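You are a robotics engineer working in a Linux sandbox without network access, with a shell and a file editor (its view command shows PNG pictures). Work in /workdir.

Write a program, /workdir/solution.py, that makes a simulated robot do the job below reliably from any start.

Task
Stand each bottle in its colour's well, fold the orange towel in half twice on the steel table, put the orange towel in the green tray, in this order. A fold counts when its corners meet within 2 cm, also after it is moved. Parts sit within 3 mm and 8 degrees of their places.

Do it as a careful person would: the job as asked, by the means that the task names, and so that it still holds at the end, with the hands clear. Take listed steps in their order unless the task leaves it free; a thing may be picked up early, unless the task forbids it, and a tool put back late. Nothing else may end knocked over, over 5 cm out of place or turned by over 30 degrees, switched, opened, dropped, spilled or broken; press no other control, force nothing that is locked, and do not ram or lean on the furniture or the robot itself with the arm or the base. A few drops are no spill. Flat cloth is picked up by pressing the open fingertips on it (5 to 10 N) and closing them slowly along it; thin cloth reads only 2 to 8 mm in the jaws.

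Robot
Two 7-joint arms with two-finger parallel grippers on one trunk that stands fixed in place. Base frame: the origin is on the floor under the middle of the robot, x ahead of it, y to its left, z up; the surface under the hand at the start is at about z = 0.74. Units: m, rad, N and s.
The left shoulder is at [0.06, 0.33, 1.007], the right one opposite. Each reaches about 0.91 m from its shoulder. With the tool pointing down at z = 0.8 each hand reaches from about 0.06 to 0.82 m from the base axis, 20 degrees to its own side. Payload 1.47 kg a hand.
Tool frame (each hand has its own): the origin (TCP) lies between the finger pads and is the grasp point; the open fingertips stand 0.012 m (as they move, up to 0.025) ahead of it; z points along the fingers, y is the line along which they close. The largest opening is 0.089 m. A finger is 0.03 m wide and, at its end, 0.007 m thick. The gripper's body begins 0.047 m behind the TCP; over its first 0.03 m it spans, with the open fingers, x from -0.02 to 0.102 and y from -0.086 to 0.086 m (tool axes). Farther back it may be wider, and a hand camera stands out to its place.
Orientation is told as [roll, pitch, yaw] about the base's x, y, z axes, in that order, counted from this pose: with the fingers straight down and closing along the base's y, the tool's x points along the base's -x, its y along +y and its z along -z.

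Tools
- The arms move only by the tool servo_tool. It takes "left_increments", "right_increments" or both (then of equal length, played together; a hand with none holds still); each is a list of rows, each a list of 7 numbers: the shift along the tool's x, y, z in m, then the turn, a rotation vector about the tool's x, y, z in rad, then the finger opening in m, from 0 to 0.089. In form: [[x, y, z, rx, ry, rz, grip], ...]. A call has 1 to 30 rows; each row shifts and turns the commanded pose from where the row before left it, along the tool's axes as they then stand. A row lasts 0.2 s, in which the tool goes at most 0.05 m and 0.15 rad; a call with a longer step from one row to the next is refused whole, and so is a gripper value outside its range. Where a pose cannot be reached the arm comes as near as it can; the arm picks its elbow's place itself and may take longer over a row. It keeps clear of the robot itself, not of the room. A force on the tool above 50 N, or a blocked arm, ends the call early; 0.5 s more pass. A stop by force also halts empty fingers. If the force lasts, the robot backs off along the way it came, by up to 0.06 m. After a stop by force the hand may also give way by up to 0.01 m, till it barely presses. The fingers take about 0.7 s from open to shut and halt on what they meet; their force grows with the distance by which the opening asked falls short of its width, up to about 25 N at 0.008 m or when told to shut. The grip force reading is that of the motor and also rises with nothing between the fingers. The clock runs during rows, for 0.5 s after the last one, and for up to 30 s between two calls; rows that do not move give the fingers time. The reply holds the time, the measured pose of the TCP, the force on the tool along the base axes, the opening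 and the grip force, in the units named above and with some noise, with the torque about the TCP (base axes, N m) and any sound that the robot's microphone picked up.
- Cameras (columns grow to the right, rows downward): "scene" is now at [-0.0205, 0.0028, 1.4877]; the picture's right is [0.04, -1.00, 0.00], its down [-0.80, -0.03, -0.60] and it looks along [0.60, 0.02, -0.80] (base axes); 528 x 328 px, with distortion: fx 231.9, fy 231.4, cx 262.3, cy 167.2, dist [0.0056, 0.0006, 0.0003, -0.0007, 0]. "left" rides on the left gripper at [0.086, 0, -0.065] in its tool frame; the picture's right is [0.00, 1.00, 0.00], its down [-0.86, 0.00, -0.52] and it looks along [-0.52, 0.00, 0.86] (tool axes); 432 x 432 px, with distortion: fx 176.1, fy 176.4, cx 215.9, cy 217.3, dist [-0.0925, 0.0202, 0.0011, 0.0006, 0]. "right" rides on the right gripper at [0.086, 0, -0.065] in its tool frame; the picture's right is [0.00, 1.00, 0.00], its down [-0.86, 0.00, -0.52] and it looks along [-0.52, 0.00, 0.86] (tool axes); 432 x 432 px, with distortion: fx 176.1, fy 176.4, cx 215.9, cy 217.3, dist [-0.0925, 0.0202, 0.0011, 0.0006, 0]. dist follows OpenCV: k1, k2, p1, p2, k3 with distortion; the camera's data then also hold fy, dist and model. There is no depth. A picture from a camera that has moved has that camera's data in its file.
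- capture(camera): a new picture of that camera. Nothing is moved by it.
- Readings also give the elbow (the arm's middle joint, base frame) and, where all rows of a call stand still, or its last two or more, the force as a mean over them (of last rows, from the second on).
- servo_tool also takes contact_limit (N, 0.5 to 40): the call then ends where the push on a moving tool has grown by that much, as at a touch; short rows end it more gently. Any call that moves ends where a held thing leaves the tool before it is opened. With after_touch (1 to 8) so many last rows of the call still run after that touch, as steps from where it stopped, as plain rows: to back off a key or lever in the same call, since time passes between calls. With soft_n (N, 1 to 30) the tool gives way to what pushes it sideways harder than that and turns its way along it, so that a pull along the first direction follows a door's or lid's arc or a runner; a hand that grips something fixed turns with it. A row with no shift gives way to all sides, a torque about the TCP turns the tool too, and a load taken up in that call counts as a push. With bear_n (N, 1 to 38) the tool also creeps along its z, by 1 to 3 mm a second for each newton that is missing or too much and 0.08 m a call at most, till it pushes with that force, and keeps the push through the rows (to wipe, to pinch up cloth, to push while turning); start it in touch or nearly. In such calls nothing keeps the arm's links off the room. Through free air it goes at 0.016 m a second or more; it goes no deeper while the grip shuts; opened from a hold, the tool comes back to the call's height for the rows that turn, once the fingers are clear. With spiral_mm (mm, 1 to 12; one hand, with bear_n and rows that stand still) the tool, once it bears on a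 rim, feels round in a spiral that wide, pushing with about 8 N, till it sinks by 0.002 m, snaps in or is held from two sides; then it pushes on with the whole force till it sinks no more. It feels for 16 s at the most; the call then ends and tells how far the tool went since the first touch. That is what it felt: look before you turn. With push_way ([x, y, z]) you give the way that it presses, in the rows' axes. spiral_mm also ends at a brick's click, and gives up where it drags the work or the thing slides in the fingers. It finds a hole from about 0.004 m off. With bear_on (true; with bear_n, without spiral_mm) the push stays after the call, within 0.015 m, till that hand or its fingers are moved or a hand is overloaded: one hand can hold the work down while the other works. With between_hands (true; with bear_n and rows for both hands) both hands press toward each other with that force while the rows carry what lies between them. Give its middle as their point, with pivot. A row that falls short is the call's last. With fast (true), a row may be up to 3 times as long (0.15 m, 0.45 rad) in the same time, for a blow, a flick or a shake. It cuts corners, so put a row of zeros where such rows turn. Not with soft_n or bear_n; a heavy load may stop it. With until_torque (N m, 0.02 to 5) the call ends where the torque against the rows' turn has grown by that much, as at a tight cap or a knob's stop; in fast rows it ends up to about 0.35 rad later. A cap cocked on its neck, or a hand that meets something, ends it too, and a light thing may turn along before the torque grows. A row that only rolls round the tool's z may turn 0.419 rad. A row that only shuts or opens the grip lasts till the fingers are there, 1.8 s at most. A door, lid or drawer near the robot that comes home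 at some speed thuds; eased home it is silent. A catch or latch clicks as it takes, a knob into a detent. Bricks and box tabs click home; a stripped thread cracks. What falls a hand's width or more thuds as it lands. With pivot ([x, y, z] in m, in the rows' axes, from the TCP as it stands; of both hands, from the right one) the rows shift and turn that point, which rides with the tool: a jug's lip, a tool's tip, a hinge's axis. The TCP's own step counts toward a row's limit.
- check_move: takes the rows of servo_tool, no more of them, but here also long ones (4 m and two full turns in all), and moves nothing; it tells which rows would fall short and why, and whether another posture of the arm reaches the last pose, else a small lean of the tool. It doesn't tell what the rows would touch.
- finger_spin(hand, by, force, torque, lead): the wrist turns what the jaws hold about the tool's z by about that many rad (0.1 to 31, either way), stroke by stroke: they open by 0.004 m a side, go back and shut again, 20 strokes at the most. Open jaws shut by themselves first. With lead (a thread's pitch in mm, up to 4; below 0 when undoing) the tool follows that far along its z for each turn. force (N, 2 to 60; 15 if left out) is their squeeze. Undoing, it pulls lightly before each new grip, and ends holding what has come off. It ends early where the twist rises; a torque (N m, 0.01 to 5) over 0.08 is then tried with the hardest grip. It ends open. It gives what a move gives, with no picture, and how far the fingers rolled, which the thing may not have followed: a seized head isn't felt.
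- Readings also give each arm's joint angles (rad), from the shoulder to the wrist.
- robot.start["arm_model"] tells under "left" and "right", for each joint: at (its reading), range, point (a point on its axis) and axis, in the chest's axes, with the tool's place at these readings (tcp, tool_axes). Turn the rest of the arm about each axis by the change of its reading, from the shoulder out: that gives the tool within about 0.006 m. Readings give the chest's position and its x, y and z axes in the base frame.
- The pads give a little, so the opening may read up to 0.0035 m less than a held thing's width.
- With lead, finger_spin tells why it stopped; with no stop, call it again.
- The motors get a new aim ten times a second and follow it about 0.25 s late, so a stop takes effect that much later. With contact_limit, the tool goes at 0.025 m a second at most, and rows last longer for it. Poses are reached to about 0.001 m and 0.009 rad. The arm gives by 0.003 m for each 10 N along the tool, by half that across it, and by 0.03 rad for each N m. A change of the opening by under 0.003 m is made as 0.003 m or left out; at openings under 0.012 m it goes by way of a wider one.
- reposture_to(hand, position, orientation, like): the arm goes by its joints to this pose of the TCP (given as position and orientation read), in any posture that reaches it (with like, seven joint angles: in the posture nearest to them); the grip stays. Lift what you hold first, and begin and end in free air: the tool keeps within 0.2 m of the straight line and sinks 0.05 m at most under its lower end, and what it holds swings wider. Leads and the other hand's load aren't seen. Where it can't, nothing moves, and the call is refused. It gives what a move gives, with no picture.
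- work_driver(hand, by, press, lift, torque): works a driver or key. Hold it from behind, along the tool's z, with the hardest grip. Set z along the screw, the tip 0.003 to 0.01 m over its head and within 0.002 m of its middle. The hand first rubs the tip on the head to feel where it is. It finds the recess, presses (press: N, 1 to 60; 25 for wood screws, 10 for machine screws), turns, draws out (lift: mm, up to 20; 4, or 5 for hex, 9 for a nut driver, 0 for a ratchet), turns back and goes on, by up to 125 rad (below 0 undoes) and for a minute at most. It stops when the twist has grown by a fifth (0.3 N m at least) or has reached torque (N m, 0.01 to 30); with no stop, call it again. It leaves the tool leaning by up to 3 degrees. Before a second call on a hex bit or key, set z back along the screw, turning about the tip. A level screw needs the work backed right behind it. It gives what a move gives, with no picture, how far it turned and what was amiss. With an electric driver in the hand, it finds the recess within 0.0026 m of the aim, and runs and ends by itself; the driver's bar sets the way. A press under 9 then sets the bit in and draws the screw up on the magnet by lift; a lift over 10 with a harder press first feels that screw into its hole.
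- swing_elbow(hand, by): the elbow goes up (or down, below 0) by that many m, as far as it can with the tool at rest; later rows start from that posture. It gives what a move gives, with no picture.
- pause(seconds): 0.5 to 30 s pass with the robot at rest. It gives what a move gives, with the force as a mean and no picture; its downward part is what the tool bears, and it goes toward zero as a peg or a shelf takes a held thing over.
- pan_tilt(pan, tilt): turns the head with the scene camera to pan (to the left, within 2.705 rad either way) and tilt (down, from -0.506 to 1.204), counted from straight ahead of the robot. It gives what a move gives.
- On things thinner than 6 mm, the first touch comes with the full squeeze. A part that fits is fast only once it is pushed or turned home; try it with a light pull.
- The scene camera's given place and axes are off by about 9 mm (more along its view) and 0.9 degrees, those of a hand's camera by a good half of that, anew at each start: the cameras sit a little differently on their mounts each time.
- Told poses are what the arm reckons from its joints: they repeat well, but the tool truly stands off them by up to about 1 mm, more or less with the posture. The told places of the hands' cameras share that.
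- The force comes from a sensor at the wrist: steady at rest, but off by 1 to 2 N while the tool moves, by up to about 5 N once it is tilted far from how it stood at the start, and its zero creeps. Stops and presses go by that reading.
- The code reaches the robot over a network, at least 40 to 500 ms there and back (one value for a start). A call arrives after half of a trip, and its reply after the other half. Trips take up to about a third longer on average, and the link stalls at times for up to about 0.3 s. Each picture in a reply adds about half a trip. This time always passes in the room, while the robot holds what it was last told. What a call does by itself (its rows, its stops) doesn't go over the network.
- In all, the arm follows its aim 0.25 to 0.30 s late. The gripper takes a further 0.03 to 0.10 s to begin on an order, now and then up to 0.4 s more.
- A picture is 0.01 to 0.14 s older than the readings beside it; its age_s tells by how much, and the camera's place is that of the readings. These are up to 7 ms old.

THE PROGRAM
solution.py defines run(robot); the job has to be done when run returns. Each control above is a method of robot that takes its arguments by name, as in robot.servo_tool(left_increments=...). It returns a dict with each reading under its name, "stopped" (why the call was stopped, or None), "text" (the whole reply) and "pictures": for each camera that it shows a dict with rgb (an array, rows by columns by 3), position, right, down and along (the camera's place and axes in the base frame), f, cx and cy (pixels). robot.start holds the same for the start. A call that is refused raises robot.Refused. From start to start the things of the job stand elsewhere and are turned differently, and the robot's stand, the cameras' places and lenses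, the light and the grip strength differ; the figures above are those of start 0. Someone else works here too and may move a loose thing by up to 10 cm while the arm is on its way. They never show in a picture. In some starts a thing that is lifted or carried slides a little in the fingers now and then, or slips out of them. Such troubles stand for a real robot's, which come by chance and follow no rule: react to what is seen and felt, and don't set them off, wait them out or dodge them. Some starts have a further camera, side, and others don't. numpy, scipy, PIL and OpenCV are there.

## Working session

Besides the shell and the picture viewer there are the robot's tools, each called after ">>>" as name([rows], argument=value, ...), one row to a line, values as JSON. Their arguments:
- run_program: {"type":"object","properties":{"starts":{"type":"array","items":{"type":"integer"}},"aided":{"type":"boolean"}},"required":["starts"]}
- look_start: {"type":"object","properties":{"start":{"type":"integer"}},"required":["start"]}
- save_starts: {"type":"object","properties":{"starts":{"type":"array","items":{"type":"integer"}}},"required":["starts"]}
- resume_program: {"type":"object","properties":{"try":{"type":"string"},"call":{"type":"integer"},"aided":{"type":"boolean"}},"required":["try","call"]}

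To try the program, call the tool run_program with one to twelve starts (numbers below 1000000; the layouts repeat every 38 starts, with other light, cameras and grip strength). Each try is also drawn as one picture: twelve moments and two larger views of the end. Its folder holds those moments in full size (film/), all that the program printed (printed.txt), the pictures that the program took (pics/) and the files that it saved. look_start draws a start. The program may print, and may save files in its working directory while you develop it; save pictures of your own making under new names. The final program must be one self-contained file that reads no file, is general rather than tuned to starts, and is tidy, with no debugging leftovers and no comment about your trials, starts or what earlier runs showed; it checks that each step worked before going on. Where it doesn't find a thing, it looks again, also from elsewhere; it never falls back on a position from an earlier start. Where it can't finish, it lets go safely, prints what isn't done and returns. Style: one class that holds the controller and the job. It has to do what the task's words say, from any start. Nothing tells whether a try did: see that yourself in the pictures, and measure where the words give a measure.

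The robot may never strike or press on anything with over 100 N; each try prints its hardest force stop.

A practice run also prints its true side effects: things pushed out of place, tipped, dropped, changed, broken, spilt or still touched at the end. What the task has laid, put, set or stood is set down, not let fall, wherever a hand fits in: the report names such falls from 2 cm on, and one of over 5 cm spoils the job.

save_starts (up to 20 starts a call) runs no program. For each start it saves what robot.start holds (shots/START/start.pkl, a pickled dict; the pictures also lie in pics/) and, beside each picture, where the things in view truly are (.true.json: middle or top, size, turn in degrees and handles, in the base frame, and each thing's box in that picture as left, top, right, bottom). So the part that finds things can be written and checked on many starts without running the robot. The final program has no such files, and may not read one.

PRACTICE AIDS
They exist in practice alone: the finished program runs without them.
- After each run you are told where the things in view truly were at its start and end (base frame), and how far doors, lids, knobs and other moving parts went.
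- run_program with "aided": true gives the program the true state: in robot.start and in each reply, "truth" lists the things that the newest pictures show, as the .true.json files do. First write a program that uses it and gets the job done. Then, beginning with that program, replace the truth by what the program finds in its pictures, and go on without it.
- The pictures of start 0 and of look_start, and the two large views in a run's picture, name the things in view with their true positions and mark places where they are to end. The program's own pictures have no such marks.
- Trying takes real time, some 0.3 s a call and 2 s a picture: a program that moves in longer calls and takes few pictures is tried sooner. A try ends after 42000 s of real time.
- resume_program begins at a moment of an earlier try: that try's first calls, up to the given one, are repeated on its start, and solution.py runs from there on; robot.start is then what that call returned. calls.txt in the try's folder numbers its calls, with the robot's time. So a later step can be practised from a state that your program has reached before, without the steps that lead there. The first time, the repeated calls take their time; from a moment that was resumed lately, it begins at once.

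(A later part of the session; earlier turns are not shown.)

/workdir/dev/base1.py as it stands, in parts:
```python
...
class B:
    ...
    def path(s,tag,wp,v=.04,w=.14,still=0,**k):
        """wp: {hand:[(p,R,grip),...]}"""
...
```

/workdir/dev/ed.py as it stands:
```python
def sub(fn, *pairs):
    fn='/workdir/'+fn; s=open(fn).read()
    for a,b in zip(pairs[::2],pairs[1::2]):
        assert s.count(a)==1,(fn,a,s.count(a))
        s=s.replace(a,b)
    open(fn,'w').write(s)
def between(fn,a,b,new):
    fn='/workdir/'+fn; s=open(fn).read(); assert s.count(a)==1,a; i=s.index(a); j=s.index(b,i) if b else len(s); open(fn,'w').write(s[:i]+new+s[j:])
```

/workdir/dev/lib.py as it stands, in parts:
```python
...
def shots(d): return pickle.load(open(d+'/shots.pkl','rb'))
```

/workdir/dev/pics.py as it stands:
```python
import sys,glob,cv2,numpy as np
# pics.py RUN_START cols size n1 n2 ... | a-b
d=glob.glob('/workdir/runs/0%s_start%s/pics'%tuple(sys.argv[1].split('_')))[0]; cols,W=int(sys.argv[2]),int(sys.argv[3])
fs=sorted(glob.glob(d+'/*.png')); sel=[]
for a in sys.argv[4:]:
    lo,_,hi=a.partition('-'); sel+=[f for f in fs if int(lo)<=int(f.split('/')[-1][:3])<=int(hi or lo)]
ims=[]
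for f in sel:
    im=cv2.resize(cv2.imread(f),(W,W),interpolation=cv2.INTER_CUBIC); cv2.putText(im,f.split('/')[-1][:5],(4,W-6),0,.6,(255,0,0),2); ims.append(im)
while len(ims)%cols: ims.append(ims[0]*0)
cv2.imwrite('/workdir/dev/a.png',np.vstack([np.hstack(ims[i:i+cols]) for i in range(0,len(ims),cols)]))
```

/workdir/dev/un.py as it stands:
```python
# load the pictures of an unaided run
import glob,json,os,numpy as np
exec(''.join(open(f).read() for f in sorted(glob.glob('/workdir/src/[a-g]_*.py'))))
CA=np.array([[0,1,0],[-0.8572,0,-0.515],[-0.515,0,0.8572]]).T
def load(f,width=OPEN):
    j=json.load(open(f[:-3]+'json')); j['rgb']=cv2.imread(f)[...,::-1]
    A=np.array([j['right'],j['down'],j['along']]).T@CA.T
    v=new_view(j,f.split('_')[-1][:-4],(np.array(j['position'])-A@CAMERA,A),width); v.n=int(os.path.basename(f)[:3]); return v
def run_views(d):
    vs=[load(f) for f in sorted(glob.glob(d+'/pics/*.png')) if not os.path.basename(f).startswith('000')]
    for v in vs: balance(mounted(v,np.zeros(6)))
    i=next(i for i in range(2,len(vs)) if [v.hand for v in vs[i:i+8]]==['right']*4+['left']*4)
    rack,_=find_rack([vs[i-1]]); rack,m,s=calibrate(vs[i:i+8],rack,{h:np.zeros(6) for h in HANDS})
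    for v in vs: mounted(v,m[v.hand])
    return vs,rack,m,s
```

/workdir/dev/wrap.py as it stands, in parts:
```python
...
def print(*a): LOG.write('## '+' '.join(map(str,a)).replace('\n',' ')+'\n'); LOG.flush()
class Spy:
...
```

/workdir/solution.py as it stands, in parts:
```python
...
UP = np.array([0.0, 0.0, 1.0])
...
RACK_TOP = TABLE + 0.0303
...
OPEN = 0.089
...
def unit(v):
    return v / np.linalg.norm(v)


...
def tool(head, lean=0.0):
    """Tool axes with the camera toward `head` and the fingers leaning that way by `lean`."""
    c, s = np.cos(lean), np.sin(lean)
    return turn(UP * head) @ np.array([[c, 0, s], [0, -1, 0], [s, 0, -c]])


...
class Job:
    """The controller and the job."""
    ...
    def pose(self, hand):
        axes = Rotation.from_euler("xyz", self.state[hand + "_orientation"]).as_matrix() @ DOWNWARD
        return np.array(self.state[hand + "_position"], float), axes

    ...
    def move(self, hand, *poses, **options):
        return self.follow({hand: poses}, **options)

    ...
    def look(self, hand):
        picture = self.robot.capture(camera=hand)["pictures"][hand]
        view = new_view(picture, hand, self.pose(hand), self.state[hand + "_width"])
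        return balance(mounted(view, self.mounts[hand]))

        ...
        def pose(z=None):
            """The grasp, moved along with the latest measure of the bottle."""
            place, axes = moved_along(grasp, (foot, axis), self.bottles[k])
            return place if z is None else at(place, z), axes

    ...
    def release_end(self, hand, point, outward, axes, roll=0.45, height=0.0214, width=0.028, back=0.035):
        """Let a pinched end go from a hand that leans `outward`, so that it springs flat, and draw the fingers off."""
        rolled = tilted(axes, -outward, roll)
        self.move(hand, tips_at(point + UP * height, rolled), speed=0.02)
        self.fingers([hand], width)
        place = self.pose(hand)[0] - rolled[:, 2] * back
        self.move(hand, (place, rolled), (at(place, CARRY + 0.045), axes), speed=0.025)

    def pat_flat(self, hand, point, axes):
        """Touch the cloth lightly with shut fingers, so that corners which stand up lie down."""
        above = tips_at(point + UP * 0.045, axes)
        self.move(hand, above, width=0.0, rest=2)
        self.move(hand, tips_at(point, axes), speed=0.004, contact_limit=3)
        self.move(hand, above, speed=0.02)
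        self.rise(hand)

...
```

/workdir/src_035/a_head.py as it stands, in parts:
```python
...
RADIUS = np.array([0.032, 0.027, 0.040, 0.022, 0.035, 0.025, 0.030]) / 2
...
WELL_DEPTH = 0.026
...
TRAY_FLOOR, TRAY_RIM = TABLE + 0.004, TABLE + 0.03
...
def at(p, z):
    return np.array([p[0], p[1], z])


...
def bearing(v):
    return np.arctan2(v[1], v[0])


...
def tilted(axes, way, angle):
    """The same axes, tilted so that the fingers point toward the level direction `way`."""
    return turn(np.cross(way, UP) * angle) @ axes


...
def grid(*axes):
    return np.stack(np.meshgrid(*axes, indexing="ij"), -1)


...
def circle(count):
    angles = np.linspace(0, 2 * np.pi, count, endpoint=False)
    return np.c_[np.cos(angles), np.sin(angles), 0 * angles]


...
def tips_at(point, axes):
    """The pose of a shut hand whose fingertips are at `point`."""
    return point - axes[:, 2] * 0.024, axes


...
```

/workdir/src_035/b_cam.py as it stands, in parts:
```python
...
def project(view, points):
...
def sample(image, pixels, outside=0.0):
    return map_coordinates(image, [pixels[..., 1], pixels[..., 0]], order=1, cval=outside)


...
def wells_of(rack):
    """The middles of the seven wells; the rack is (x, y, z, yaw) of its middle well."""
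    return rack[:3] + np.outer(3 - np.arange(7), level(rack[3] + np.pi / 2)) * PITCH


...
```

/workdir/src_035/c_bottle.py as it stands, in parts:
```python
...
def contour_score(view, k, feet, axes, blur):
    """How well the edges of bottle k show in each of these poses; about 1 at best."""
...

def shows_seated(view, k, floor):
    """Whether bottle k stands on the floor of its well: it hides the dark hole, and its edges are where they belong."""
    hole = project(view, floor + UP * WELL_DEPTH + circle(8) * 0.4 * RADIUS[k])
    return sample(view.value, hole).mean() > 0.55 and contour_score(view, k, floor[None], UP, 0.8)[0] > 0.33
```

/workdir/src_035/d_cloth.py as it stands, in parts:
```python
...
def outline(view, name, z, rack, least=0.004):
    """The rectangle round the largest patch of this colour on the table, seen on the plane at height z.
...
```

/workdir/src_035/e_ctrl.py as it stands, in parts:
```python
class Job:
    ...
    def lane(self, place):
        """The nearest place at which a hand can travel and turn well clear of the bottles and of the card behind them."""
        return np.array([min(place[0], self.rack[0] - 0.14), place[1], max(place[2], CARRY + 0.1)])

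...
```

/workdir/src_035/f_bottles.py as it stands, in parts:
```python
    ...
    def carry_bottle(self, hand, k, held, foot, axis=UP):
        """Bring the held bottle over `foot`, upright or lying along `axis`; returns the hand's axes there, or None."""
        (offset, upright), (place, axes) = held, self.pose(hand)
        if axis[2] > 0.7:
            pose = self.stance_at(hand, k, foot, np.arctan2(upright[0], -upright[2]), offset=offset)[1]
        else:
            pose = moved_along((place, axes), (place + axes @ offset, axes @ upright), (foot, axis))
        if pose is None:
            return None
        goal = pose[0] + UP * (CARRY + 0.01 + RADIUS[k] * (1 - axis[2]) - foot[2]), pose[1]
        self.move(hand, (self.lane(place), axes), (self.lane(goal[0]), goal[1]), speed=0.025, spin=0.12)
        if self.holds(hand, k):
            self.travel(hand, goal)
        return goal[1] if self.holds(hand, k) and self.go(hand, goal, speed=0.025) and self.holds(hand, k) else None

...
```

```bash
cd /workdir; ls runs/035_start553049/pics | grep png | tail -13 | tr '\n' ' '; python3 dev/pics.py 35_553049 4 432 $(ls runs/035_start553049/pics | grep png | tail -8 | cut -c1-3 | sed 's/^0*//')
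```

```text
217_right.png 220_right.png 225_left.png 226_right.png 241_right.png 246_left.png 251_left.png 253_left.png 262_right.png 265_right.png 272_right.png 276_right.png 290_right.png 
```

View /workdir/dev/a.png

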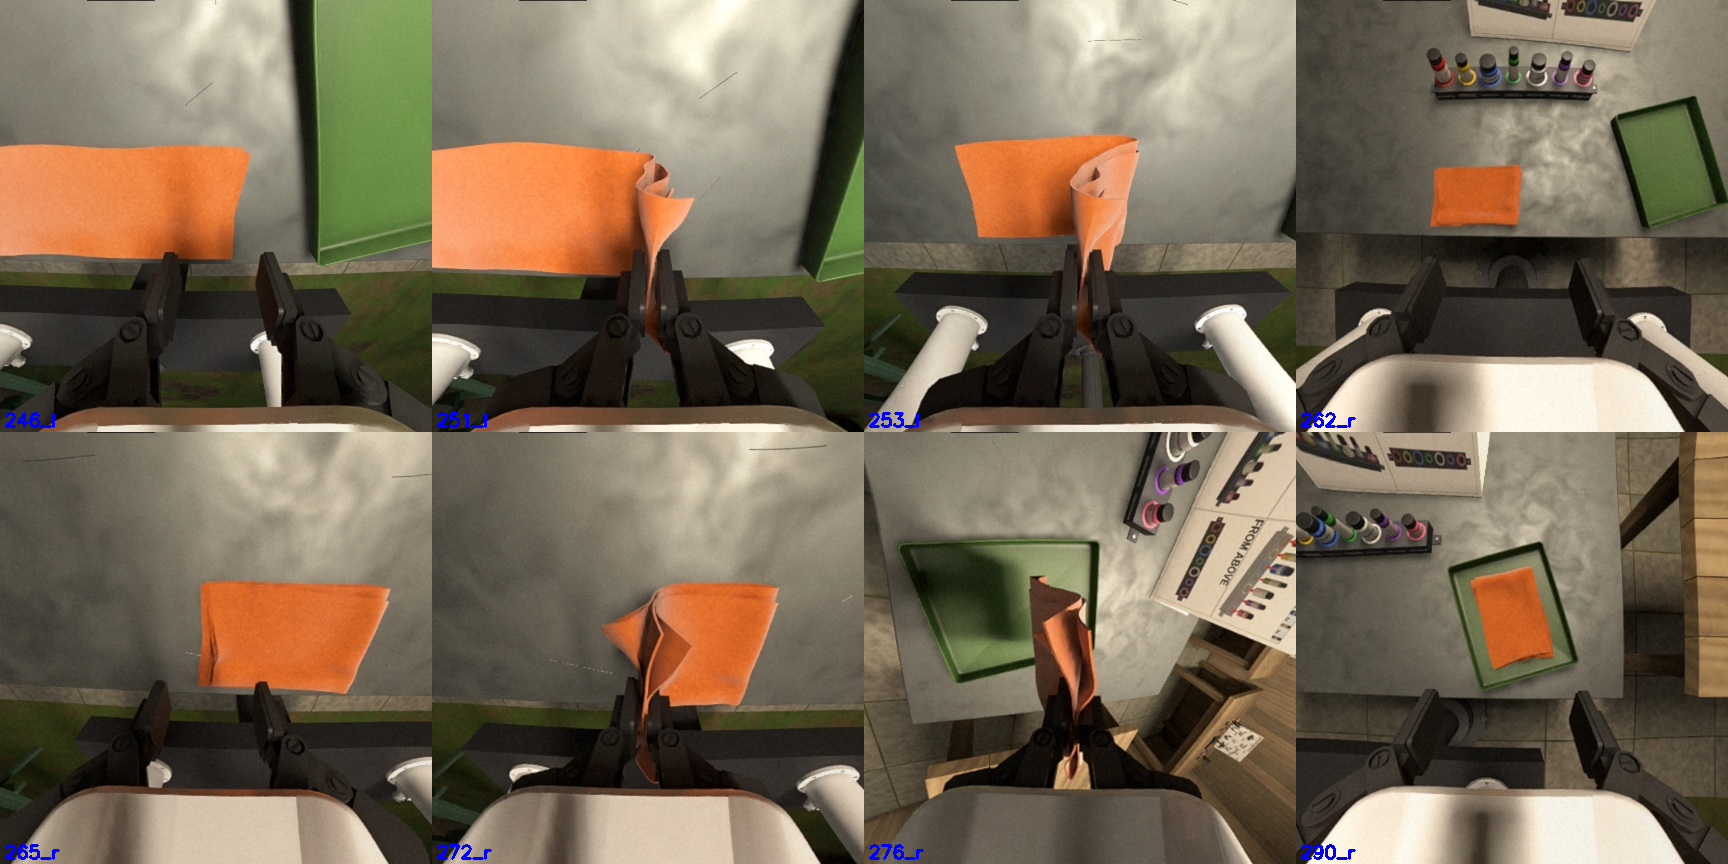

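```bash
cd /workdir; cat > /tmp/t.py <<'EOF'
import sys; sys.path.insert(0,'/workdir/dev')
from un import *
C={553049:[[0.38,-0.345,0.752],[0.38,-0.347,0.747],[0.381,-0.358,0.745],[0.388,-0.363,0.745]],60790:[[0.558,-0.359,0.751],[0.559,-0.358,0.748],[0.559,-0.361,0.746],[0.567,-0.358,0.745]],
358800:[[0.51,-0.324,0.75],[0.51,-0.322,0.748],[0.509,-0.327,0.747],[0.514,-0.328,0.745]],512412:[[0.495,-0.415,0.751],[0.493,-0.414,0.748],[0.486,-0.418,0.747],[0.492,-0.418,0.745]],
18104:[[0.516,-0.376,0.75],[0.515,-0.375,0.748],[0.514,-0.382,0.747],[0.519,-0.381,0.745]],823346:[[0.474,-0.316,0.749],[0.475,-0.316,0.748],[0.472,-0.323,0.747],[0.478,-0.323,0.745]]}
ims=[]
for s,c in C.items():
    vs,rack,m,sup=run_views(f'/workdir/runs/035_start{s}'); v=vs[-1]; t=outline(v,'towel',TRAY_FLOOR+.006,rack)
    P=at(t.centre-t.u*.06,.75)+grid(np.linspace(.07,-.07,400),np.linspace(.1,-.1,570))@np.array([t.u,t.v])
    uv=project(v,P).astype(np.float32); im=cv2.remap(cv2.imread(glob.glob(f'/workdir/runs/035_start{s}/pics/{v.n:03d}*.png')[0]),uv[...,0],uv[...,1],cv2.INTER_CUBIC)
    for i,p in enumerate(c):
        o=np.array(p)-P[0,0]; cv2.putText(im,str(i),(int(-o@t.v/.2*570)-4,int(-o@t.u/.14*400)+4),0,.45,(255,0,0),1)
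    cv2.putText(im,f'{s} {t.size.round(3)}',(5,390),0,.6,(255,255,255),2); ims.append(im)
cv2.imwrite('/workdir/dev/a.png',np.vstack([np.hstack(ims[:3]),np.hstack(ims[3:])]))
EOF
python3 /tmp/t.py
```

```text
(no output)
```

View /workdir/dev/a.png

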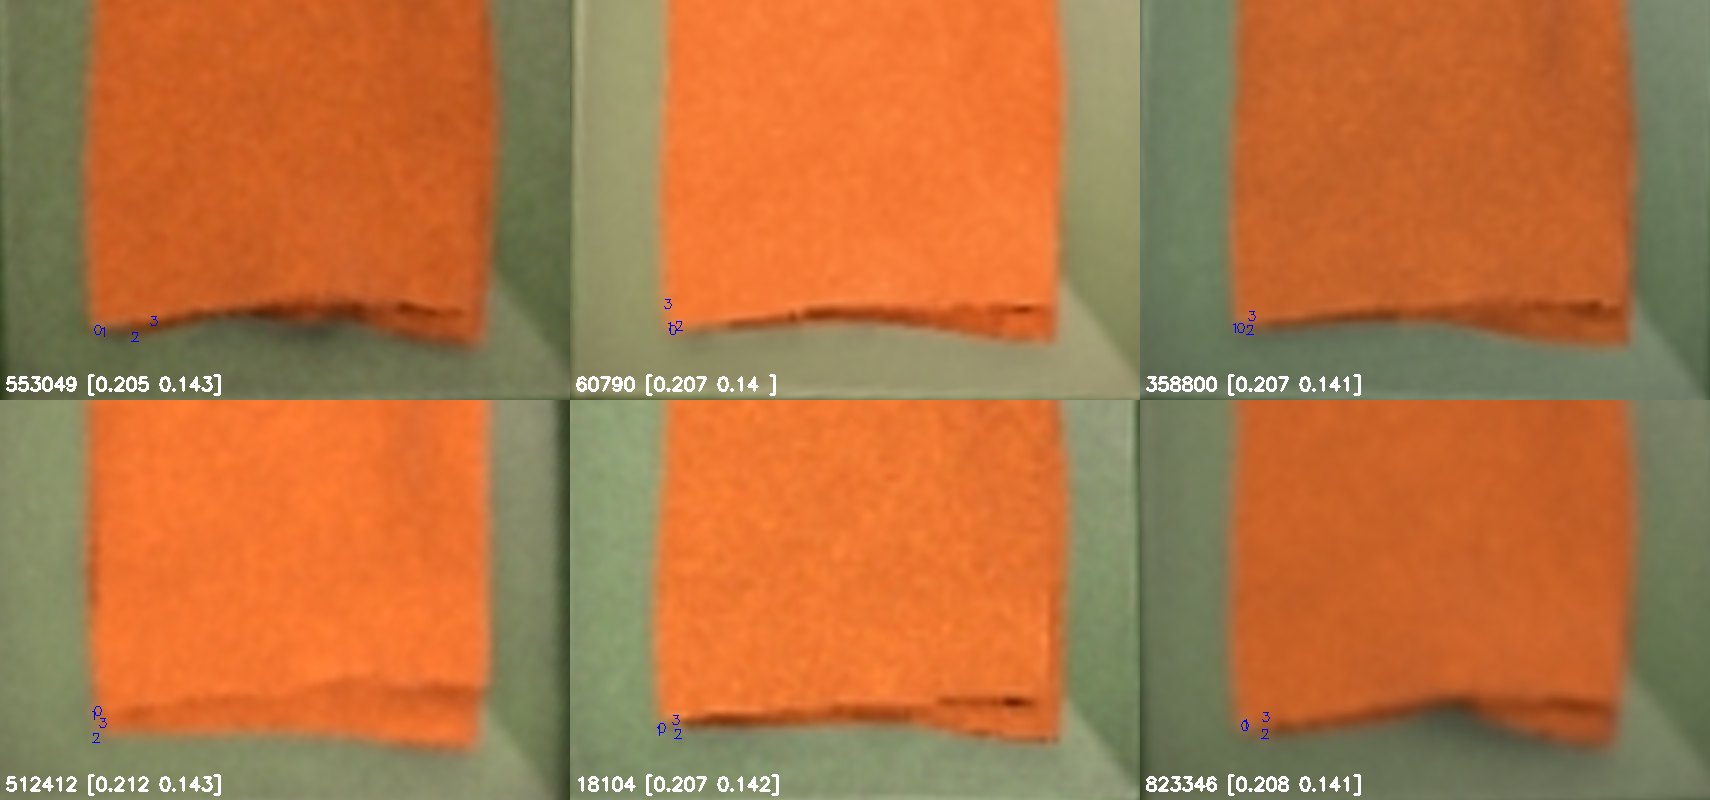

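```bash
cd /workdir; ls dev | tr '\n' ' '; echo; ls runs | grep -v "^0[0-9][0-9]_start" | tail -8; awk '$1>=228' runs/035_start553049/calls.txt | tr '\n' ';'; echo; awk '$1>=314' runs/034_start582/calls.txt | tr '\n' ';'; echo; grep -h "lay_packet\|release_end<lay\|pat_flat" runs/034_start670/log.txt | cut -c1-90; grep -h "outline ('tray'" runs/034_start670/log.txt | tail -1
```

```text
a.png b.png base0.py base1.py brief.py cal14.pkl cal3.pkl cfg.txt cloth1.py cloth2.py cloth3.py cloth4.py corn.py crop.py ed.py ep.py exp.py exp18.py exp21.py exp22.py exp24.py exp25.py exp26.py exp27.py exp28.py exp32.py exp33.py geo.py keys.py keys37.py kin.py layouts.py lg.sh lib.py mk.sh mkres.sh mock.py mont.py moved.py pics.py plan.py res.py scene_0.png scene_12.png scene_24.png scene_36.png show.py sp.py stats.py t1.py t10.py t11.py t12.py t13.py t14.py t15.py t16.py t17.py t18.py t19.py t2.py t20.py t21.py t22.py t23.py t24.py t25.py t26.py t27.py t28.py t3.py t34.py t4.py t5.py t6.py t7.py t8.py t9.py trays.py truth.py tugs.py un.py wrap.py z.py 
228 553.2 s servo_tool;229 555.3 s servo_tool;230 555.7 s capture;231 558.2 s servo_tool;232 562.3 s servo_tool;233 564.4 s servo_tool;234 564.8 s capture;235 567.6 s servo_tool;236 571.1 s servo_tool;237 572.5 s servo_tool;238 574.2 s servo_tool;239 576.5 s servo_tool;240 578.5 s servo_tool;241 582.0 s servo_tool;242 583.3 s servo_tool;243 584.6 s servo_tool;244 586.1 s servo_tool;245 588.8 s reposture_to;246 590.1 s servo_tool;247 590.5 s capture;248 592.7 s reposture_to;
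314 660.7 s servo_tool;315 664.1 s servo_tool;316 666.0 s servo_tool;317 666.1 s capture;318 668.4 s servo_tool;319 671.6 s servo_tool;320 672.8 s servo_tool;321 674.4 s servo_tool;322 676.4 s servo_tool;323 678.0 s servo_tool;324 681.3 s servo_tool;325 682.3 s servo_tool;326 683.3 s servo_tool;327 684.5 s servo_tool;328 686.5 s reposture_to;329 687.5 s servo_tool;330 687.6 s capture;331 689.3 s reposture_to;
384 818 lay_packet<put_towel_in_tray r  p[0.5046, -0.4216, 1.0005] F[-0.2, -0.6, -0.7] M[0
385 820 lay_packet<put_towel_in_tray r  p[0.6051, -0.4193, 0.9983] F[-0.2, -0.2, -0.5] M[0
386 pic61 right lay_packet<put_towel_in_tray
387 823 lay_packet<put_towel_in_tray r  p[0.7085, -0.4197, 0.9685] F[-0.2, -0.2, -0.5] M[0
388 826 lay_packet<put_towel_in_tray r  p[0.5618, -0.4214, 0.8111] F[0.3, -0.2, -0.5] M[0.
389 828 release_end<lay_packet r  p[0.5364, -0.4201, 0.7909] F[-0.2, -0.5, -0.3] M[0.02, -
390 830 release_end<lay_packet r  p[0.5363, -0.4201, 0.7906] F[-0.1, -0.4, -0.3] M[0.03, -
391 832 release_end<lay_packet r  p[0.5076, -0.4204, 0.8991] F[0.3, 0.1, 0.1] M[-0.02, 0.0
392 834 pat_flat<lay_packet r  p[0.5192, -0.3855, 0.8137] F[0.1, -0.4, -0.3] M[0.05, -0.01
393 838 pat_flat<lay_packet r {'contact_limit': 3} p[0.5207, -0.3862, 0.7739] F[0.1, -0.4,
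394 839 pat_flat<lay_packet r  p[0.5184, -0.3863, 0.8125] F[0.1, -0.4, -0.3] M[0.04, -0.03
395 840 rise<pat_flat r  p[0.519, -0.3866, 0.8951] F[-0.4, -0.7, -0.3] M[0.08, -0.06, 0.01
## outline ('tray', (array([ 0.6145, -0.4204,  0.74  ]), np.float64(0.007), array([0.2816, 0.2214]), np.float64(0.983), np.True_))
```

```bash
cd /workdir; cat dev/mkres.sh; cat > /tmp/t.py <<'EOF'
import sys,pickle; sys.path.insert(0,'/workdir/dev')
from un import *
vs,rack,m,sup=run_views('/workdir/runs/035_start553049'); t=outline(vs[-1],'tray',TRAY_RIM,rack); print(rack,t.centre,bearing(t.u),m)
EOF
python3 /tmp/t.py; python3 -c "
import pickle,glob
s=pickle.load(open(glob.glob('/workdir/shots/*/start.pkl')[0],'rb')); pickle.dump({k:s[k] for k in('arm_model','chest position')},open('/tmp/arm.pkl','wb')); print(len(repr(s['arm_model'])))"; head -c 1500 dev/res.py
```

```text
cd /workdir; echo "$1" > dev/cfg.txt; cat src/[a-g]_*.py dev/wrap.py dev/res.py > solution.py; python3 -c "import solution"; rm -f log.txt; date
[ 0.6898179   0.00105182  0.77013011 -0.00302431] [ 0.49960288 -0.3802512   0.74      ] 0.28812159161102024 {'left': array([-0.00280554, -0.00351058,  0.00682948, -0.00147995,  0.00927001,
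       -0.00139199]), 'right': array([ 0.00434412, -0.00196784, -0.00910801,  0.01070819, -0.00517529,
       -0.0080353 ])}
1582

import os
CFG=eval(open('/workdir/dev/cfg.txt').read())
def corners_(t): return np.array([at(t.border[np.argmax(t.border@(a*t.u+b*t.v))],TABLE) for a,b in((-1,-1),(1,-1),(1,1),(-1,1))])
def sides_(C): return ((np.linalg.norm((C-np.roll(C,-1,0))[:,:2],axis=1)-np.tile(TOWEL,2))*1000).round().astype(int).tolist()
class Exp(Job):
    def find_towel(self):
        r=Job.find_towel(self); T=[t for t in self.robot.shots[-1][3] or [] if 'towel' in t['name']]
        print('RES towel pic',len(self.robot.shots)-1,self.towel.size,round(self.towel.fill,3),sides_(corners_(self.towel)),sides_(np.array(T[0]['own_corners'])) if T else ''); return r
exec(open('/workdir/dev/exp.py').read())
def run(robot):
    st=CFG['start']; S=pickle.load(open(f'/workdir/runs/{CFG["run"]}_start{st}/shots.pkl','rb')); base=pickle.load(open(f'/workdir/shots/{st}/start.pkl','rb'))
    spy=Spy(robot); spy.start={**base,**robot.start}; job=spy.job=Exp(spy)
    S=[s for s in S if s[4]['n']<=CFG['call']]
    job.rack=S[-1][4]['rack']
    for s in S: job.mounts[s[0]]=s[4]['mount']
    try:
        job.tray=job.find_patch('tray',TRAY_RIM,TRAY); job.experiment()
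    except Exception: print('EXC',traceback.format_exc())
    print('wall',round(time.time()-T0)); pickle.dump(spy.shots,open('shots.pkl','wb'))
```

```bash
cd /workdir; cp solution.py solution_035.py; cat > dev/res2.py <<'EOF'

def run(robot):
    spy=Spy(robot); spy.start={**pickle.load(open('/tmp/arm.pkl','rb')),**robot.start}; J=spy.job=Job(spy)
    J.width['right']=0.0
    p,A=J.pose('right'); v=unit(at(A[:,0],0)); u=np.cross(v,UP); axes=tool(bearing(v))
    middle=at(p+A[:,2]*.024+u*.043,TRAY_FLOOR); J.rack=np.array([.7,0,RACK_TOP,0])
    def see(tag):
        place=at(middle-u*.14,.93)
        J.move('right',(at(J.pose('right')[0],.93),J.pose('right')[1]),(place,tool(bearing(u),.5)),width=OPEN,rest=2); J.look('right')
        T=[t for t in spy.shots[-1][3] if 'towel' in t['name']]; C=np.array(T[0]['own_corners'])
        s=f"{tag} {(((C-middle)@np.array([u,v,UP]).T)*1000).round().astype(int).tolist()} dmax {1000*np.linalg.norm(C[:,None]-C[None],axis=2).max():.0f}"
        print(s); sys.stdout.write(s+'\n')
        J.move('right',(at(middle-u*.09,.9),axes),width=0.0)
    exec(open('/workdir/dev/exp.py').read(),{**globals(),**locals()})
    pickle.dump(spy.shots,open('shots.pkl','wb')); sys.stdout.write('wall %d\n'%(time.time()-T0))
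EOF
cat > dev/exp.py <<'EOF'
J.release_end("right", middle - u * 0.063, -u, axes, roll=0.7, height=0.028, width=0.03, back=0.045); see('released')
J.pat_flat("right", middle - u * 0.095 - v * 0.005, axes); see('middle')
J.pat_flat("right", middle - u * 0.095 + v * 0.035, axes); see('corner')
EOF
cat src/[a-g]_*.py dev/wrap.py dev/res2.py > solution.py; python3 -c "import solution"; rm -f log.txt
```

```text
(no output)
```

>>> resume_program(try="035_start553049", call=236, aided=true)

```text
start 553049: the program ran to its end; ended at 616 s after 20 calls; force stops 0; side effects: none; picture: runs/036_start553049/film.png
truly, at the start (base frame, m): red care bottle middle [0.447, 0.402, 0.784], turned 113.0 degrees; yellow care bottle middle [0.415, 0.281, 0.779], turned 158.0 degrees; blue care bottle middle [0.513, 0.258, 0.774], turned 77.0 degrees; green care bottle middle [0.544, 0.399, 0.787], turned -104.0 degrees; white care bottle middle [0.634, 0.5, 0.777], turned -28.0 degrees; purple care bottle middle [0.35, 0.361, 0.782], turned 133.0 degrees; pink care bottle middle [0.566, 0.335, 0.772], turned -75.0 degrees; orange towel middle [0.523, 0.009, 0.742], its own corners [[0.377, -0.206, 0.741], [0.654, -0.206, 0.751], [0.655, 0.213, 0.762], [0.384, 0.215, 0.741]], 99% lying open; steel table top [0.69, 0.0, 0.74], turned -90.0 degrees; tray top [0.499, -0.384, 0.744], turned -73.0 degrees; green tray middle [0.499, -0.384, 0.755], turned -73.0 degrees
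truly, at the end (base frame, m): red care bottle middle [0.69, 0.165, 0.789], turned 8.0 degrees; yellow care bottle middle [0.689, 0.111, 0.784], turned 81.0 degrees; blue care bottle middle [0.69, 0.056, 0.779], turned -73.0 degrees; green care bottle middle [0.689, -0.001, 0.792], turned 169.0 degrees; white care bottle middle [0.689, -0.054, 0.782], turned -43.0 degrees; purple care bottle middle [0.689, -0.111, 0.787], turned 59.0 degrees; pink care bottle middle [0.689, -0.166, 0.777], turned -148.0 degrees; orange towel middle [0.499, -0.383, 0.749], its own corners [[0.383, -0.342, 0.75], [0.385, -0.341, 0.747], [0.385, -0.351, 0.746], [0.39, -0.348, 0.745]], 27% lying open; steel table top [0.69, 0.0, 0.74], turned -90.0 degrees; tray top [0.499, -0.384, 0.744], turned -73.0 degrees; green tray middle [0.499, -0.384, 0.755], turned -73.0 degrees
released [[-104, 68, 14], [-105, 65, 7], [-106, 54, 1], [-102, 54, 1]] dmax 19
middle [[-100, 69, 6], [-99, 68, 3], [-101, 59, 2], [-95, 61, 1]] dmax 11
corner [[-101, 69, 6], [-99, 69, 3], [-101, 60, 2], [-96, 61, 1]] dmax 10
wall 3106
```

```bash
ls /workdir/runs | tail -2
```

```text
035_start823346
036_start553049
```

```bash
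cd /workdir; cat > dev/exp.py <<'EOF'
J.release_end("right", middle - u * 0.063, -u, axes, roll=0.7, height=0.028, width=0.03, back=0.045)
J.pat_flat("right", middle - u * 0.088 + v * 0.008, axes); see('middle+8')
J.pat_flat("right", middle - u * 0.095 + v * 0.035, axes); see('corner')
EOF
cat > /tmp/t.py <<'EOF'
import sys; sys.path.insert(0,'/workdir/dev')
from un import *
np.set_printoptions(precision=2,suppress=True,linewidth=200)
S=grid(*[np.arange(-0.005,0.0051,0.001)]*2,[0.0]).reshape(-1,3)
for s in (757635,67553,416916,512412,823346,18104):
    vs,rack,m,sup=run_views(f'/workdir/runs/035_start{s}'); W=wells_of(rack)
    for v in [v for v in vs if v.hand=='right' and abs(v.pose[0][2]-.96)<.004 and abs(np.arctan2(v.pose[1][0,2],-v.pose[1][2,2])-.74)<.03][:3 if s==757635 else 1]:
        f=lambda z:np.array([contour_score(v,k,W[k]+UP*(z-WELL_DEPTH)+S,UP,.8).max() for k in range(7)])
        print(s,v.n,'floor',f(0),'+26',f(.026),'-26',f(-.026))
EOF
python3 /tmp/t.py
```

```text
757635 275 floor [0.81 0.87 0.86 0.8  0.89 0.89 0.82] +26 [0.24 0.24 0.44 0.21 0.27 0.26 0.41] -26 [0.36 0.37 0.31 0.18 0.26 0.36 0.25]
757635 278 floor [0.8  0.83 0.87 0.82 0.92 0.81 0.8 ] +26 [0.24 0.35 0.32 0.44 0.19 0.37 0.39] -26 [0.2  0.3  0.41 0.28 0.18 0.25 0.36]
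757635 281 floor [0.71 0.86 0.8  0.84 0.94 0.73 0.7 ] +26 [0.32 0.37 0.45 0.25 0.25 0.12 0.36] -26 [0.22 0.34 0.39 0.28 0.25 0.21 0.26]
67553 448 floor [0.77 0.81 0.76 0.73 0.84 0.88 0.75] +26 [0.21 0.18 0.42 0.14 0.4  0.31 0.43] -26 [0.25 0.32 0.3  0.19 0.3  0.39 0.27]
416916 269 floor [0.82 0.27 0.76 0.76 0.7  0.87 0.72] +26 [0.14 0.13 0.38 0.15 0.13 0.24 0.43] -26 [0.24 0.23 0.25 0.18 0.29 0.32 0.3 ]
512412 210 floor [0.94 0.86 0.86 0.85 0.91 0.85 0.73] +26 [0.26 0.37 0.41 0.41 0.21 0.47 0.35] -26 [0.21 0.37 0.22 0.17 0.21 0.24 0.18]
823346 194 floor [0.89 0.75 0.78 0.81 0.82 0.89 0.72] +26 [0.18 0.21 0.27 0.2  0.28 0.29 0.44] -26 [0.3  0.36 0.32 0.2  0.36 0.36 0.37]
18104 253 floor [1.03 0.97 0.97 0.95 1.03 1.09 0.96] +26 [0.23 0.42 0.54 0.24 0.47 0.53 0.53] -26 [0.43 0.45 0.42 0.43 0.38 0.55 0.46]
```

>>> resume_program(try="035_start553049", call=236, aided=true)

```text
start 553049: the program ran to its end; ended at 608 s after 17 calls; force stops 0; side effects: none; picture: runs/037_start553049/film.png
truly, at the start (base frame, m): red care bottle middle [0.447, 0.402, 0.784], turned 113.0 degrees; yellow care bottle middle [0.415, 0.281, 0.779], turned 158.0 degrees; blue care bottle middle [0.513, 0.258, 0.774], turned 77.0 degrees; green care bottle middle [0.544, 0.399, 0.787], turned -104.0 degrees; white care bottle middle [0.634, 0.5, 0.777], turned -28.0 degrees; purple care bottle middle [0.35, 0.361, 0.782], turned 133.0 degrees; pink care bottle middle [0.566, 0.335, 0.772], turned -75.0 degrees; orange towel middle [0.523, 0.009, 0.742], its own corners [[0.377, -0.206, 0.741], [0.654, -0.206, 0.751], [0.655, 0.213, 0.762], [0.384, 0.215, 0.741]], 99% lying open; steel table top [0.69, 0.0, 0.74], turned -90.0 degrees; tray top [0.499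, -0.384, 0.744], turned -73.0 degrees; green tray middle [0.499, -0.384, 0.755], turned -73.0 degrees
truly, at the end (base frame, m): red care bottle middle [0.69, 0.165, 0.789], turned 8.0 degrees; yellow care bottle middle [0.689, 0.111, 0.784], turned 81.0 degrees; blue care bottle middle [0.69, 0.056, 0.779], turned -73.0 degrees; green care bottle middle [0.689, -0.001, 0.792], turned 169.0 degrees; white care bottle middle [0.689, -0.054, 0.782], turned -43.0 degrees; purple care bottle middle [0.689, -0.111, 0.787], turned 59.0 degrees; pink care bottle middle [0.689, -0.166, 0.777], turned -148.0 degrees; orange towel middle [0.497, -0.384, 0.749], its own corners [[0.383, -0.342, 0.75], [0.382, -0.343, 0.746], [0.382, -0.353, 0.745], [0.391, -0.363, 0.745]], 27% lying open; steel table top [0.69, 0.0, 0.74], turned -90.0 degrees; tray top [0.499, -0.384, 0.744], turned -73.0 degrees; green tray middle [0.499, -0.384, 0.755], turned -73.0 degrees
middle+8 [[-102, 69, 6], [-102, 68, 2], [-106, 59, 1], [-100, 47, 1]] dmax 23
corner [[-101, 69, 6], [-102, 68, 2], [-105, 59, 1], [-99, 47, 1]] dmax 23
wall 325
```

```bash
cd /workdir; cat > dev/exp.py <<'EOF'
J.release_end("right", middle - u * 0.063, -u, axes, roll=0.7, height=0.028, width=0.03, back=0.045)
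J.pat_flat("right", middle - u * 0.097 - v * 0.022, axes); see('middle-22')
J.pat_flat("right", middle - u * 0.097 - v * 0.003, axes); see('middle-3')
J.pat_flat("right", middle - u * 0.095 + v * 0.035, axes); see('corner')
EOF
grep -h "pat_flat.*contact" runs/03[67]_start553049/log.txt | cut -c1-130
```

```text
8 590 pat_flat r {'contact_limit': 3} p[0.4105, -0.4121, 0.773] F[-0.1, 0.4, 3.1] M[-0.06, -0.01, 0.01] w0.0000 g22 q[0.7, 0.1, -0
15 606 pat_flat r {'contact_limit': 3} p[0.3988, -0.3726, 0.7733] F[0.3, 0.3, 1.7] M[-0.05, 0.02, 0.01] w0.0000 g23 q[0.7, 0.0, -0
5 582 pat_flat r {'contact_limit': 3} p[0.4123, -0.3972, 0.7739] F[0.0, 0.3, 2.9] M[0.0, -0.04, 0.0] w0.0000 g23 q[0.7, 0.1, -0.9,
12 598 pat_flat r {'contact_limit': 3} p[0.3986, -0.3732, 0.7731] F[0.4, 0.1, 2.8] M[-0.02, 0.02, 0.0] w0.0000 g23 q[0.8, 0.0, -0.
```

>>> resume_program(try="035_start553049", call=236, aided=true)

```text
start 553049: the program ran to its end; ended at 624 s after 24 calls; force stops 0; side effects: none; picture: runs/038_start553049/film.png
truly, at the start (base frame, m): red care bottle middle [0.447, 0.402, 0.784], turned 113.0 degrees; yellow care bottle middle [0.415, 0.281, 0.779], turned 158.0 degrees; blue care bottle middle [0.513, 0.258, 0.774], turned 77.0 degrees; green care bottle middle [0.544, 0.399, 0.787], turned -104.0 degrees; white care bottle middle [0.634, 0.5, 0.777], turned -28.0 degrees; purple care bottle middle [0.35, 0.361, 0.782], turned 133.0 degrees; pink care bottle middle [0.566, 0.335, 0.772], turned -75.0 degrees; orange towel middle [0.523, 0.009, 0.742], its own corners [[0.377, -0.206, 0.741], [0.654, -0.206, 0.751], [0.655, 0.213, 0.762], [0.384, 0.215, 0.741]], 99% lying open; steel table top [0.69, 0.0, 0.74], turned -90.0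 degrees; tray top [0.499, -0.384, 0.744], turned -73.0 degrees; green tray middle [0.499, -0.384, 0.755], turned -73.0 degrees
truly, at the end (base frame, m): red care bottle middle [0.69, 0.165, 0.789], turned 8.0 degrees; yellow care bottle middle [0.689, 0.111, 0.784], turned 81.0 degrees; blue care bottle middle [0.69, 0.056, 0.779], turned -73.0 degrees; green care bottle middle [0.689, -0.001, 0.792], turned 169.0 degrees; white care bottle middle [0.689, -0.054, 0.782], turned -43.0 degrees; purple care bottle middle [0.689, -0.111, 0.787], turned 59.0 degrees; pink care bottle middle [0.689, -0.166, 0.777], turned -148.0 degrees; orange towel middle [0.497, -0.384, 0.749], its own corners [[0.382, -0.343, 0.75], [0.383, -0.342, 0.746], [0.383, -0.352, 0.745], [0.392, -0.362, 0.745]], 27% lying open; steel table top [0.69, 0.0, 0.74], turned -90.0 degrees; tray top [0.499, -0.384, 0.744], turned -73.0 degrees; green tray middle [0.499, -0.384, 0.755], turned -73.0 degrees
middle-22 [[-103, 68, 6], [-101, 68, 1], [-105, 59, 1], [-99, 48, 1]] dmax 21
middle-3 [[-102, 68, 6], [-101, 68, 2], [-105, 60, 1], [-99, 48, 1]] dmax 22
corner [[-102, 68, 6], [-101, 69, 2], [-104, 59, 1], [-98, 47, 1]] dmax 22
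wall 302
```

```bash
cd /workdir; cat > dev/exp.py <<'EOF'
J.move("right", tips_at(middle - u * 0.063 + UP * 0.028, tilted(axes, u, 0.7)), speed=0.02)
middle2=middle-v*.018
J.release_end("right", middle2 - u * 0.063, -u, axes, roll=0.7, height=0.028, width=0.03, back=0.045); see('released')
J.pat_flat("right", middle2 - u * 0.095 + v * 0.035, axes); see('corner')
EOF
cat > /tmp/e.py <<'EOF'
import sys; sys.path.insert(0,'/workdir/dev')
from ed import *
between('src/c_bottle.py','def shows_seated(',None,'''def shows_seated(view, k, floor):
    """Whether bottle k hides the dark hole of its well, and its edges fit the well's floor better than the rim."""
    hole = project(view, floor + UP * WELL_DEPTH + circle(8) * 0.4 * RADIUS[k])
    feet = floor + grid(*[np.arange(-0.006, 0.0061, 0.001)] * 2, [0.0]).reshape(-1, 3)
    sunk, raised = (contour_score(view, k, feet + UP * z, UP, 0.8).max() for z in (0.0, WELL_DEPTH))
    return sample(view.value, hole).mean() > 0.55 and sunk > max(raised, 0.42)

''')
sub('src/f_bottles.py','''        self.move(hand, (self.lane(place), axes), (self.lane(goal[0]), goal[1]), speed=0.025, spin=0.12)
''','''        z = max(place[2], goal[0][2] - 0.01)
        self.move(hand, (at(self.lane(place), z), axes), (at(self.lane(goal[0]), z), goal[1]), speed=0.025, spin=0.12)
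''')
EOF
python3 /tmp/e.py; sed -n '/def carry_bottle/,/def let_go_bottle/p' src/f_bottles.py
```

```text
    def carry_bottle(self, hand, k, held, foot, axis=UP):
        """Bring the held bottle over `foot`, upright or lying along `axis`; returns the hand's axes there, or None."""
        (offset, upright), (place, axes) = held, self.pose(hand)
        if axis[2] > 0.7:
            pose = self.stance_at(hand, k, foot, np.arctan2(upright[0], -upright[2]), offset=offset)[1]
        else:
            pose = moved_along((place, axes), (place + axes @ offset, axes @ upright), (foot, axis))
        if pose is None:
            return None
        goal = pose[0] + UP * (CARRY + 0.01 + RADIUS[k] * (1 - axis[2]) - foot[2]), pose[1]
        z = max(place[2], goal[0][2] - 0.01)
        self.move(hand, (at(self.lane(place), z), axes), (at(self.lane(goal[0]), z), goal[1]), speed=0.025, spin=0.12)
        if self.holds(hand, k):
            self.travel(hand, goal)
        return goal[1] if self.holds(hand, k) and self.go(hand, goal, speed=0.025) and self.holds(hand, k) else None

    def let_go_bottle(self, hand, k):
```

>>> resume_program(try="035_start553049", call=236, aided=true)

```text
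start 553049: the program ran to its end; ended at 602 s after 14 calls; force stops 0; side effects: none; picture: runs/039_start553049/film.png
truly, at the start (base frame, m): red care bottle middle [0.447, 0.402, 0.784], turned 113.0 degrees; yellow care bottle middle [0.415, 0.281, 0.779], turned 158.0 degrees; blue care bottle middle [0.513, 0.258, 0.774], turned 77.0 degrees; green care bottle middle [0.544, 0.399, 0.787], turned -104.0 degrees; white care bottle middle [0.634, 0.5, 0.777], turned -28.0 degrees; purple care bottle middle [0.35, 0.361, 0.782], turned 133.0 degrees; pink care bottle middle [0.566, 0.335, 0.772], turned -75.0 degrees; orange towel middle [0.523, 0.009, 0.742], its own corners [[0.377, -0.206, 0.741], [0.654, -0.206, 0.751], [0.655, 0.213, 0.762], [0.384, 0.215, 0.741]], 99% lying open; steel table top [0.69, 0.0, 0.74], turned -90.0 degrees; tray top [0.499, -0.384, 0.744], turned -73.0 degrees; green tray middle [0.499, -0.384, 0.755], turned -73.0 degrees
truly, at the end (base frame, m): red care bottle middle [0.69, 0.165, 0.789], turned 8.0 degrees; yellow care bottle middle [0.689, 0.111, 0.784], turned 81.0 degrees; blue care bottle middle [0.69, 0.056, 0.779], turned -73.0 degrees; green care bottle middle [0.689, -0.001, 0.792], turned 169.0 degrees; white care bottle middle [0.689, -0.054, 0.782], turned -43.0 degrees; purple care bottle middle [0.689, -0.111, 0.787], turned 59.0 degrees; pink care bottle middle [0.689, -0.166, 0.777], turned -148.0 degrees; orange towel middle [0.497, -0.398, 0.749], its own corners [[0.379, -0.369, 0.75], [0.379, -0.369, 0.748], [0.38, -0.379, 0.747], [0.386, -0.38, 0.745]], 28% lying open; steel table top [0.69, 0.0, 0.74], turned -90.0 degrees; tray top [0.499, -0.384, 0.744], turned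 -73.0 degrees; green tray middle [0.499, -0.384, 0.755], turned -73.0 degrees
released [[-114, 42, 11], [-114, 41, 4], [-115, 29, 2], [-109, 31, 1]] dmax 16
corner [[-112, 44, 6], [-112, 44, 4], [-114, 34, 3], [-109, 32, 1]] dmax 14
wall 269
```

```bash
cd /workdir; sed -i 's/v\*.018/v*.028/' dev/exp.py; cat dev/exp.py
```

```text
J.move("right", tips_at(middle - u * 0.063 + UP * 0.028, tilted(axes, u, 0.7)), speed=0.02)
middle2=middle-v*.028
J.release_end("right", middle2 - u * 0.063, -u, axes, roll=0.7, height=0.028, width=0.03, back=0.045); see('released')
J.pat_flat("right", middle2 - u * 0.095 + v * 0.035, axes); see('corner')
```

>>> resume_program(try="035_start553049", call=236, aided=true)

```text
start 553049: the program ran to its end; ended at 602 s after 14 calls; force stops 0; side effects: none; picture: runs/040_start553049/film.png
truly, at the start (base frame, m): red care bottle middle [0.447, 0.402, 0.784], turned 113.0 degrees; yellow care bottle middle [0.415, 0.281, 0.779], turned 158.0 degrees; blue care bottle middle [0.513, 0.258, 0.774], turned 77.0 degrees; green care bottle middle [0.544, 0.399, 0.787], turned -104.0 degrees; white care bottle middle [0.634, 0.5, 0.777], turned -28.0 degrees; purple care bottle middle [0.35, 0.361, 0.782], turned 133.0 degrees; pink care bottle middle [0.566, 0.335, 0.772], turned -75.0 degrees; orange towel middle [0.523, 0.009, 0.742], its own corners [[0.377, -0.206, 0.741], [0.654, -0.206, 0.751], [0.655, 0.213, 0.762], [0.384, 0.215, 0.741]], 99% lying open; steel table top [0.69, 0.0, 0.74], turned -90.0 degrees; tray top [0.499, -0.384, 0.744], turned -73.0 degrees; green tray middle [0.499, -0.384, 0.755], turned -73.0 degrees
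truly, at the end (base frame, m): red care bottle middle [0.69, 0.165, 0.789], turned 8.0 degrees; yellow care bottle middle [0.689, 0.111, 0.784], turned 81.0 degrees; blue care bottle middle [0.69, 0.056, 0.779], turned -73.0 degrees; green care bottle middle [0.689, -0.001, 0.792], turned 169.0 degrees; white care bottle middle [0.689, -0.054, 0.782], turned -43.0 degrees; purple care bottle middle [0.689, -0.111, 0.787], turned 59.0 degrees; pink care bottle middle [0.689, -0.166, 0.777], turned -148.0 degrees; orange towel middle [0.499, -0.407, 0.749], its own corners [[0.38, -0.382, 0.751], [0.38, -0.382, 0.748], [0.381, -0.391, 0.747], [0.387, -0.393, 0.745]], 28% lying open; steel table top [0.69, 0.0, 0.74], turned -90.0 degrees; tray top [0.499, -0.384, 0.744], turned -73.0 degrees; green tray middle [0.499, -0.384, 0.755], turned -73.0 degrees
released [[-117, 28, 9], [-116, 27, 3], [-117, 18, 1], [-111, 18, 1]] dmax 14
corner [[-115, 32, 7], [-115, 32, 4], [-117, 23, 3], [-111, 19, 1]] dmax 14
wall 268
```

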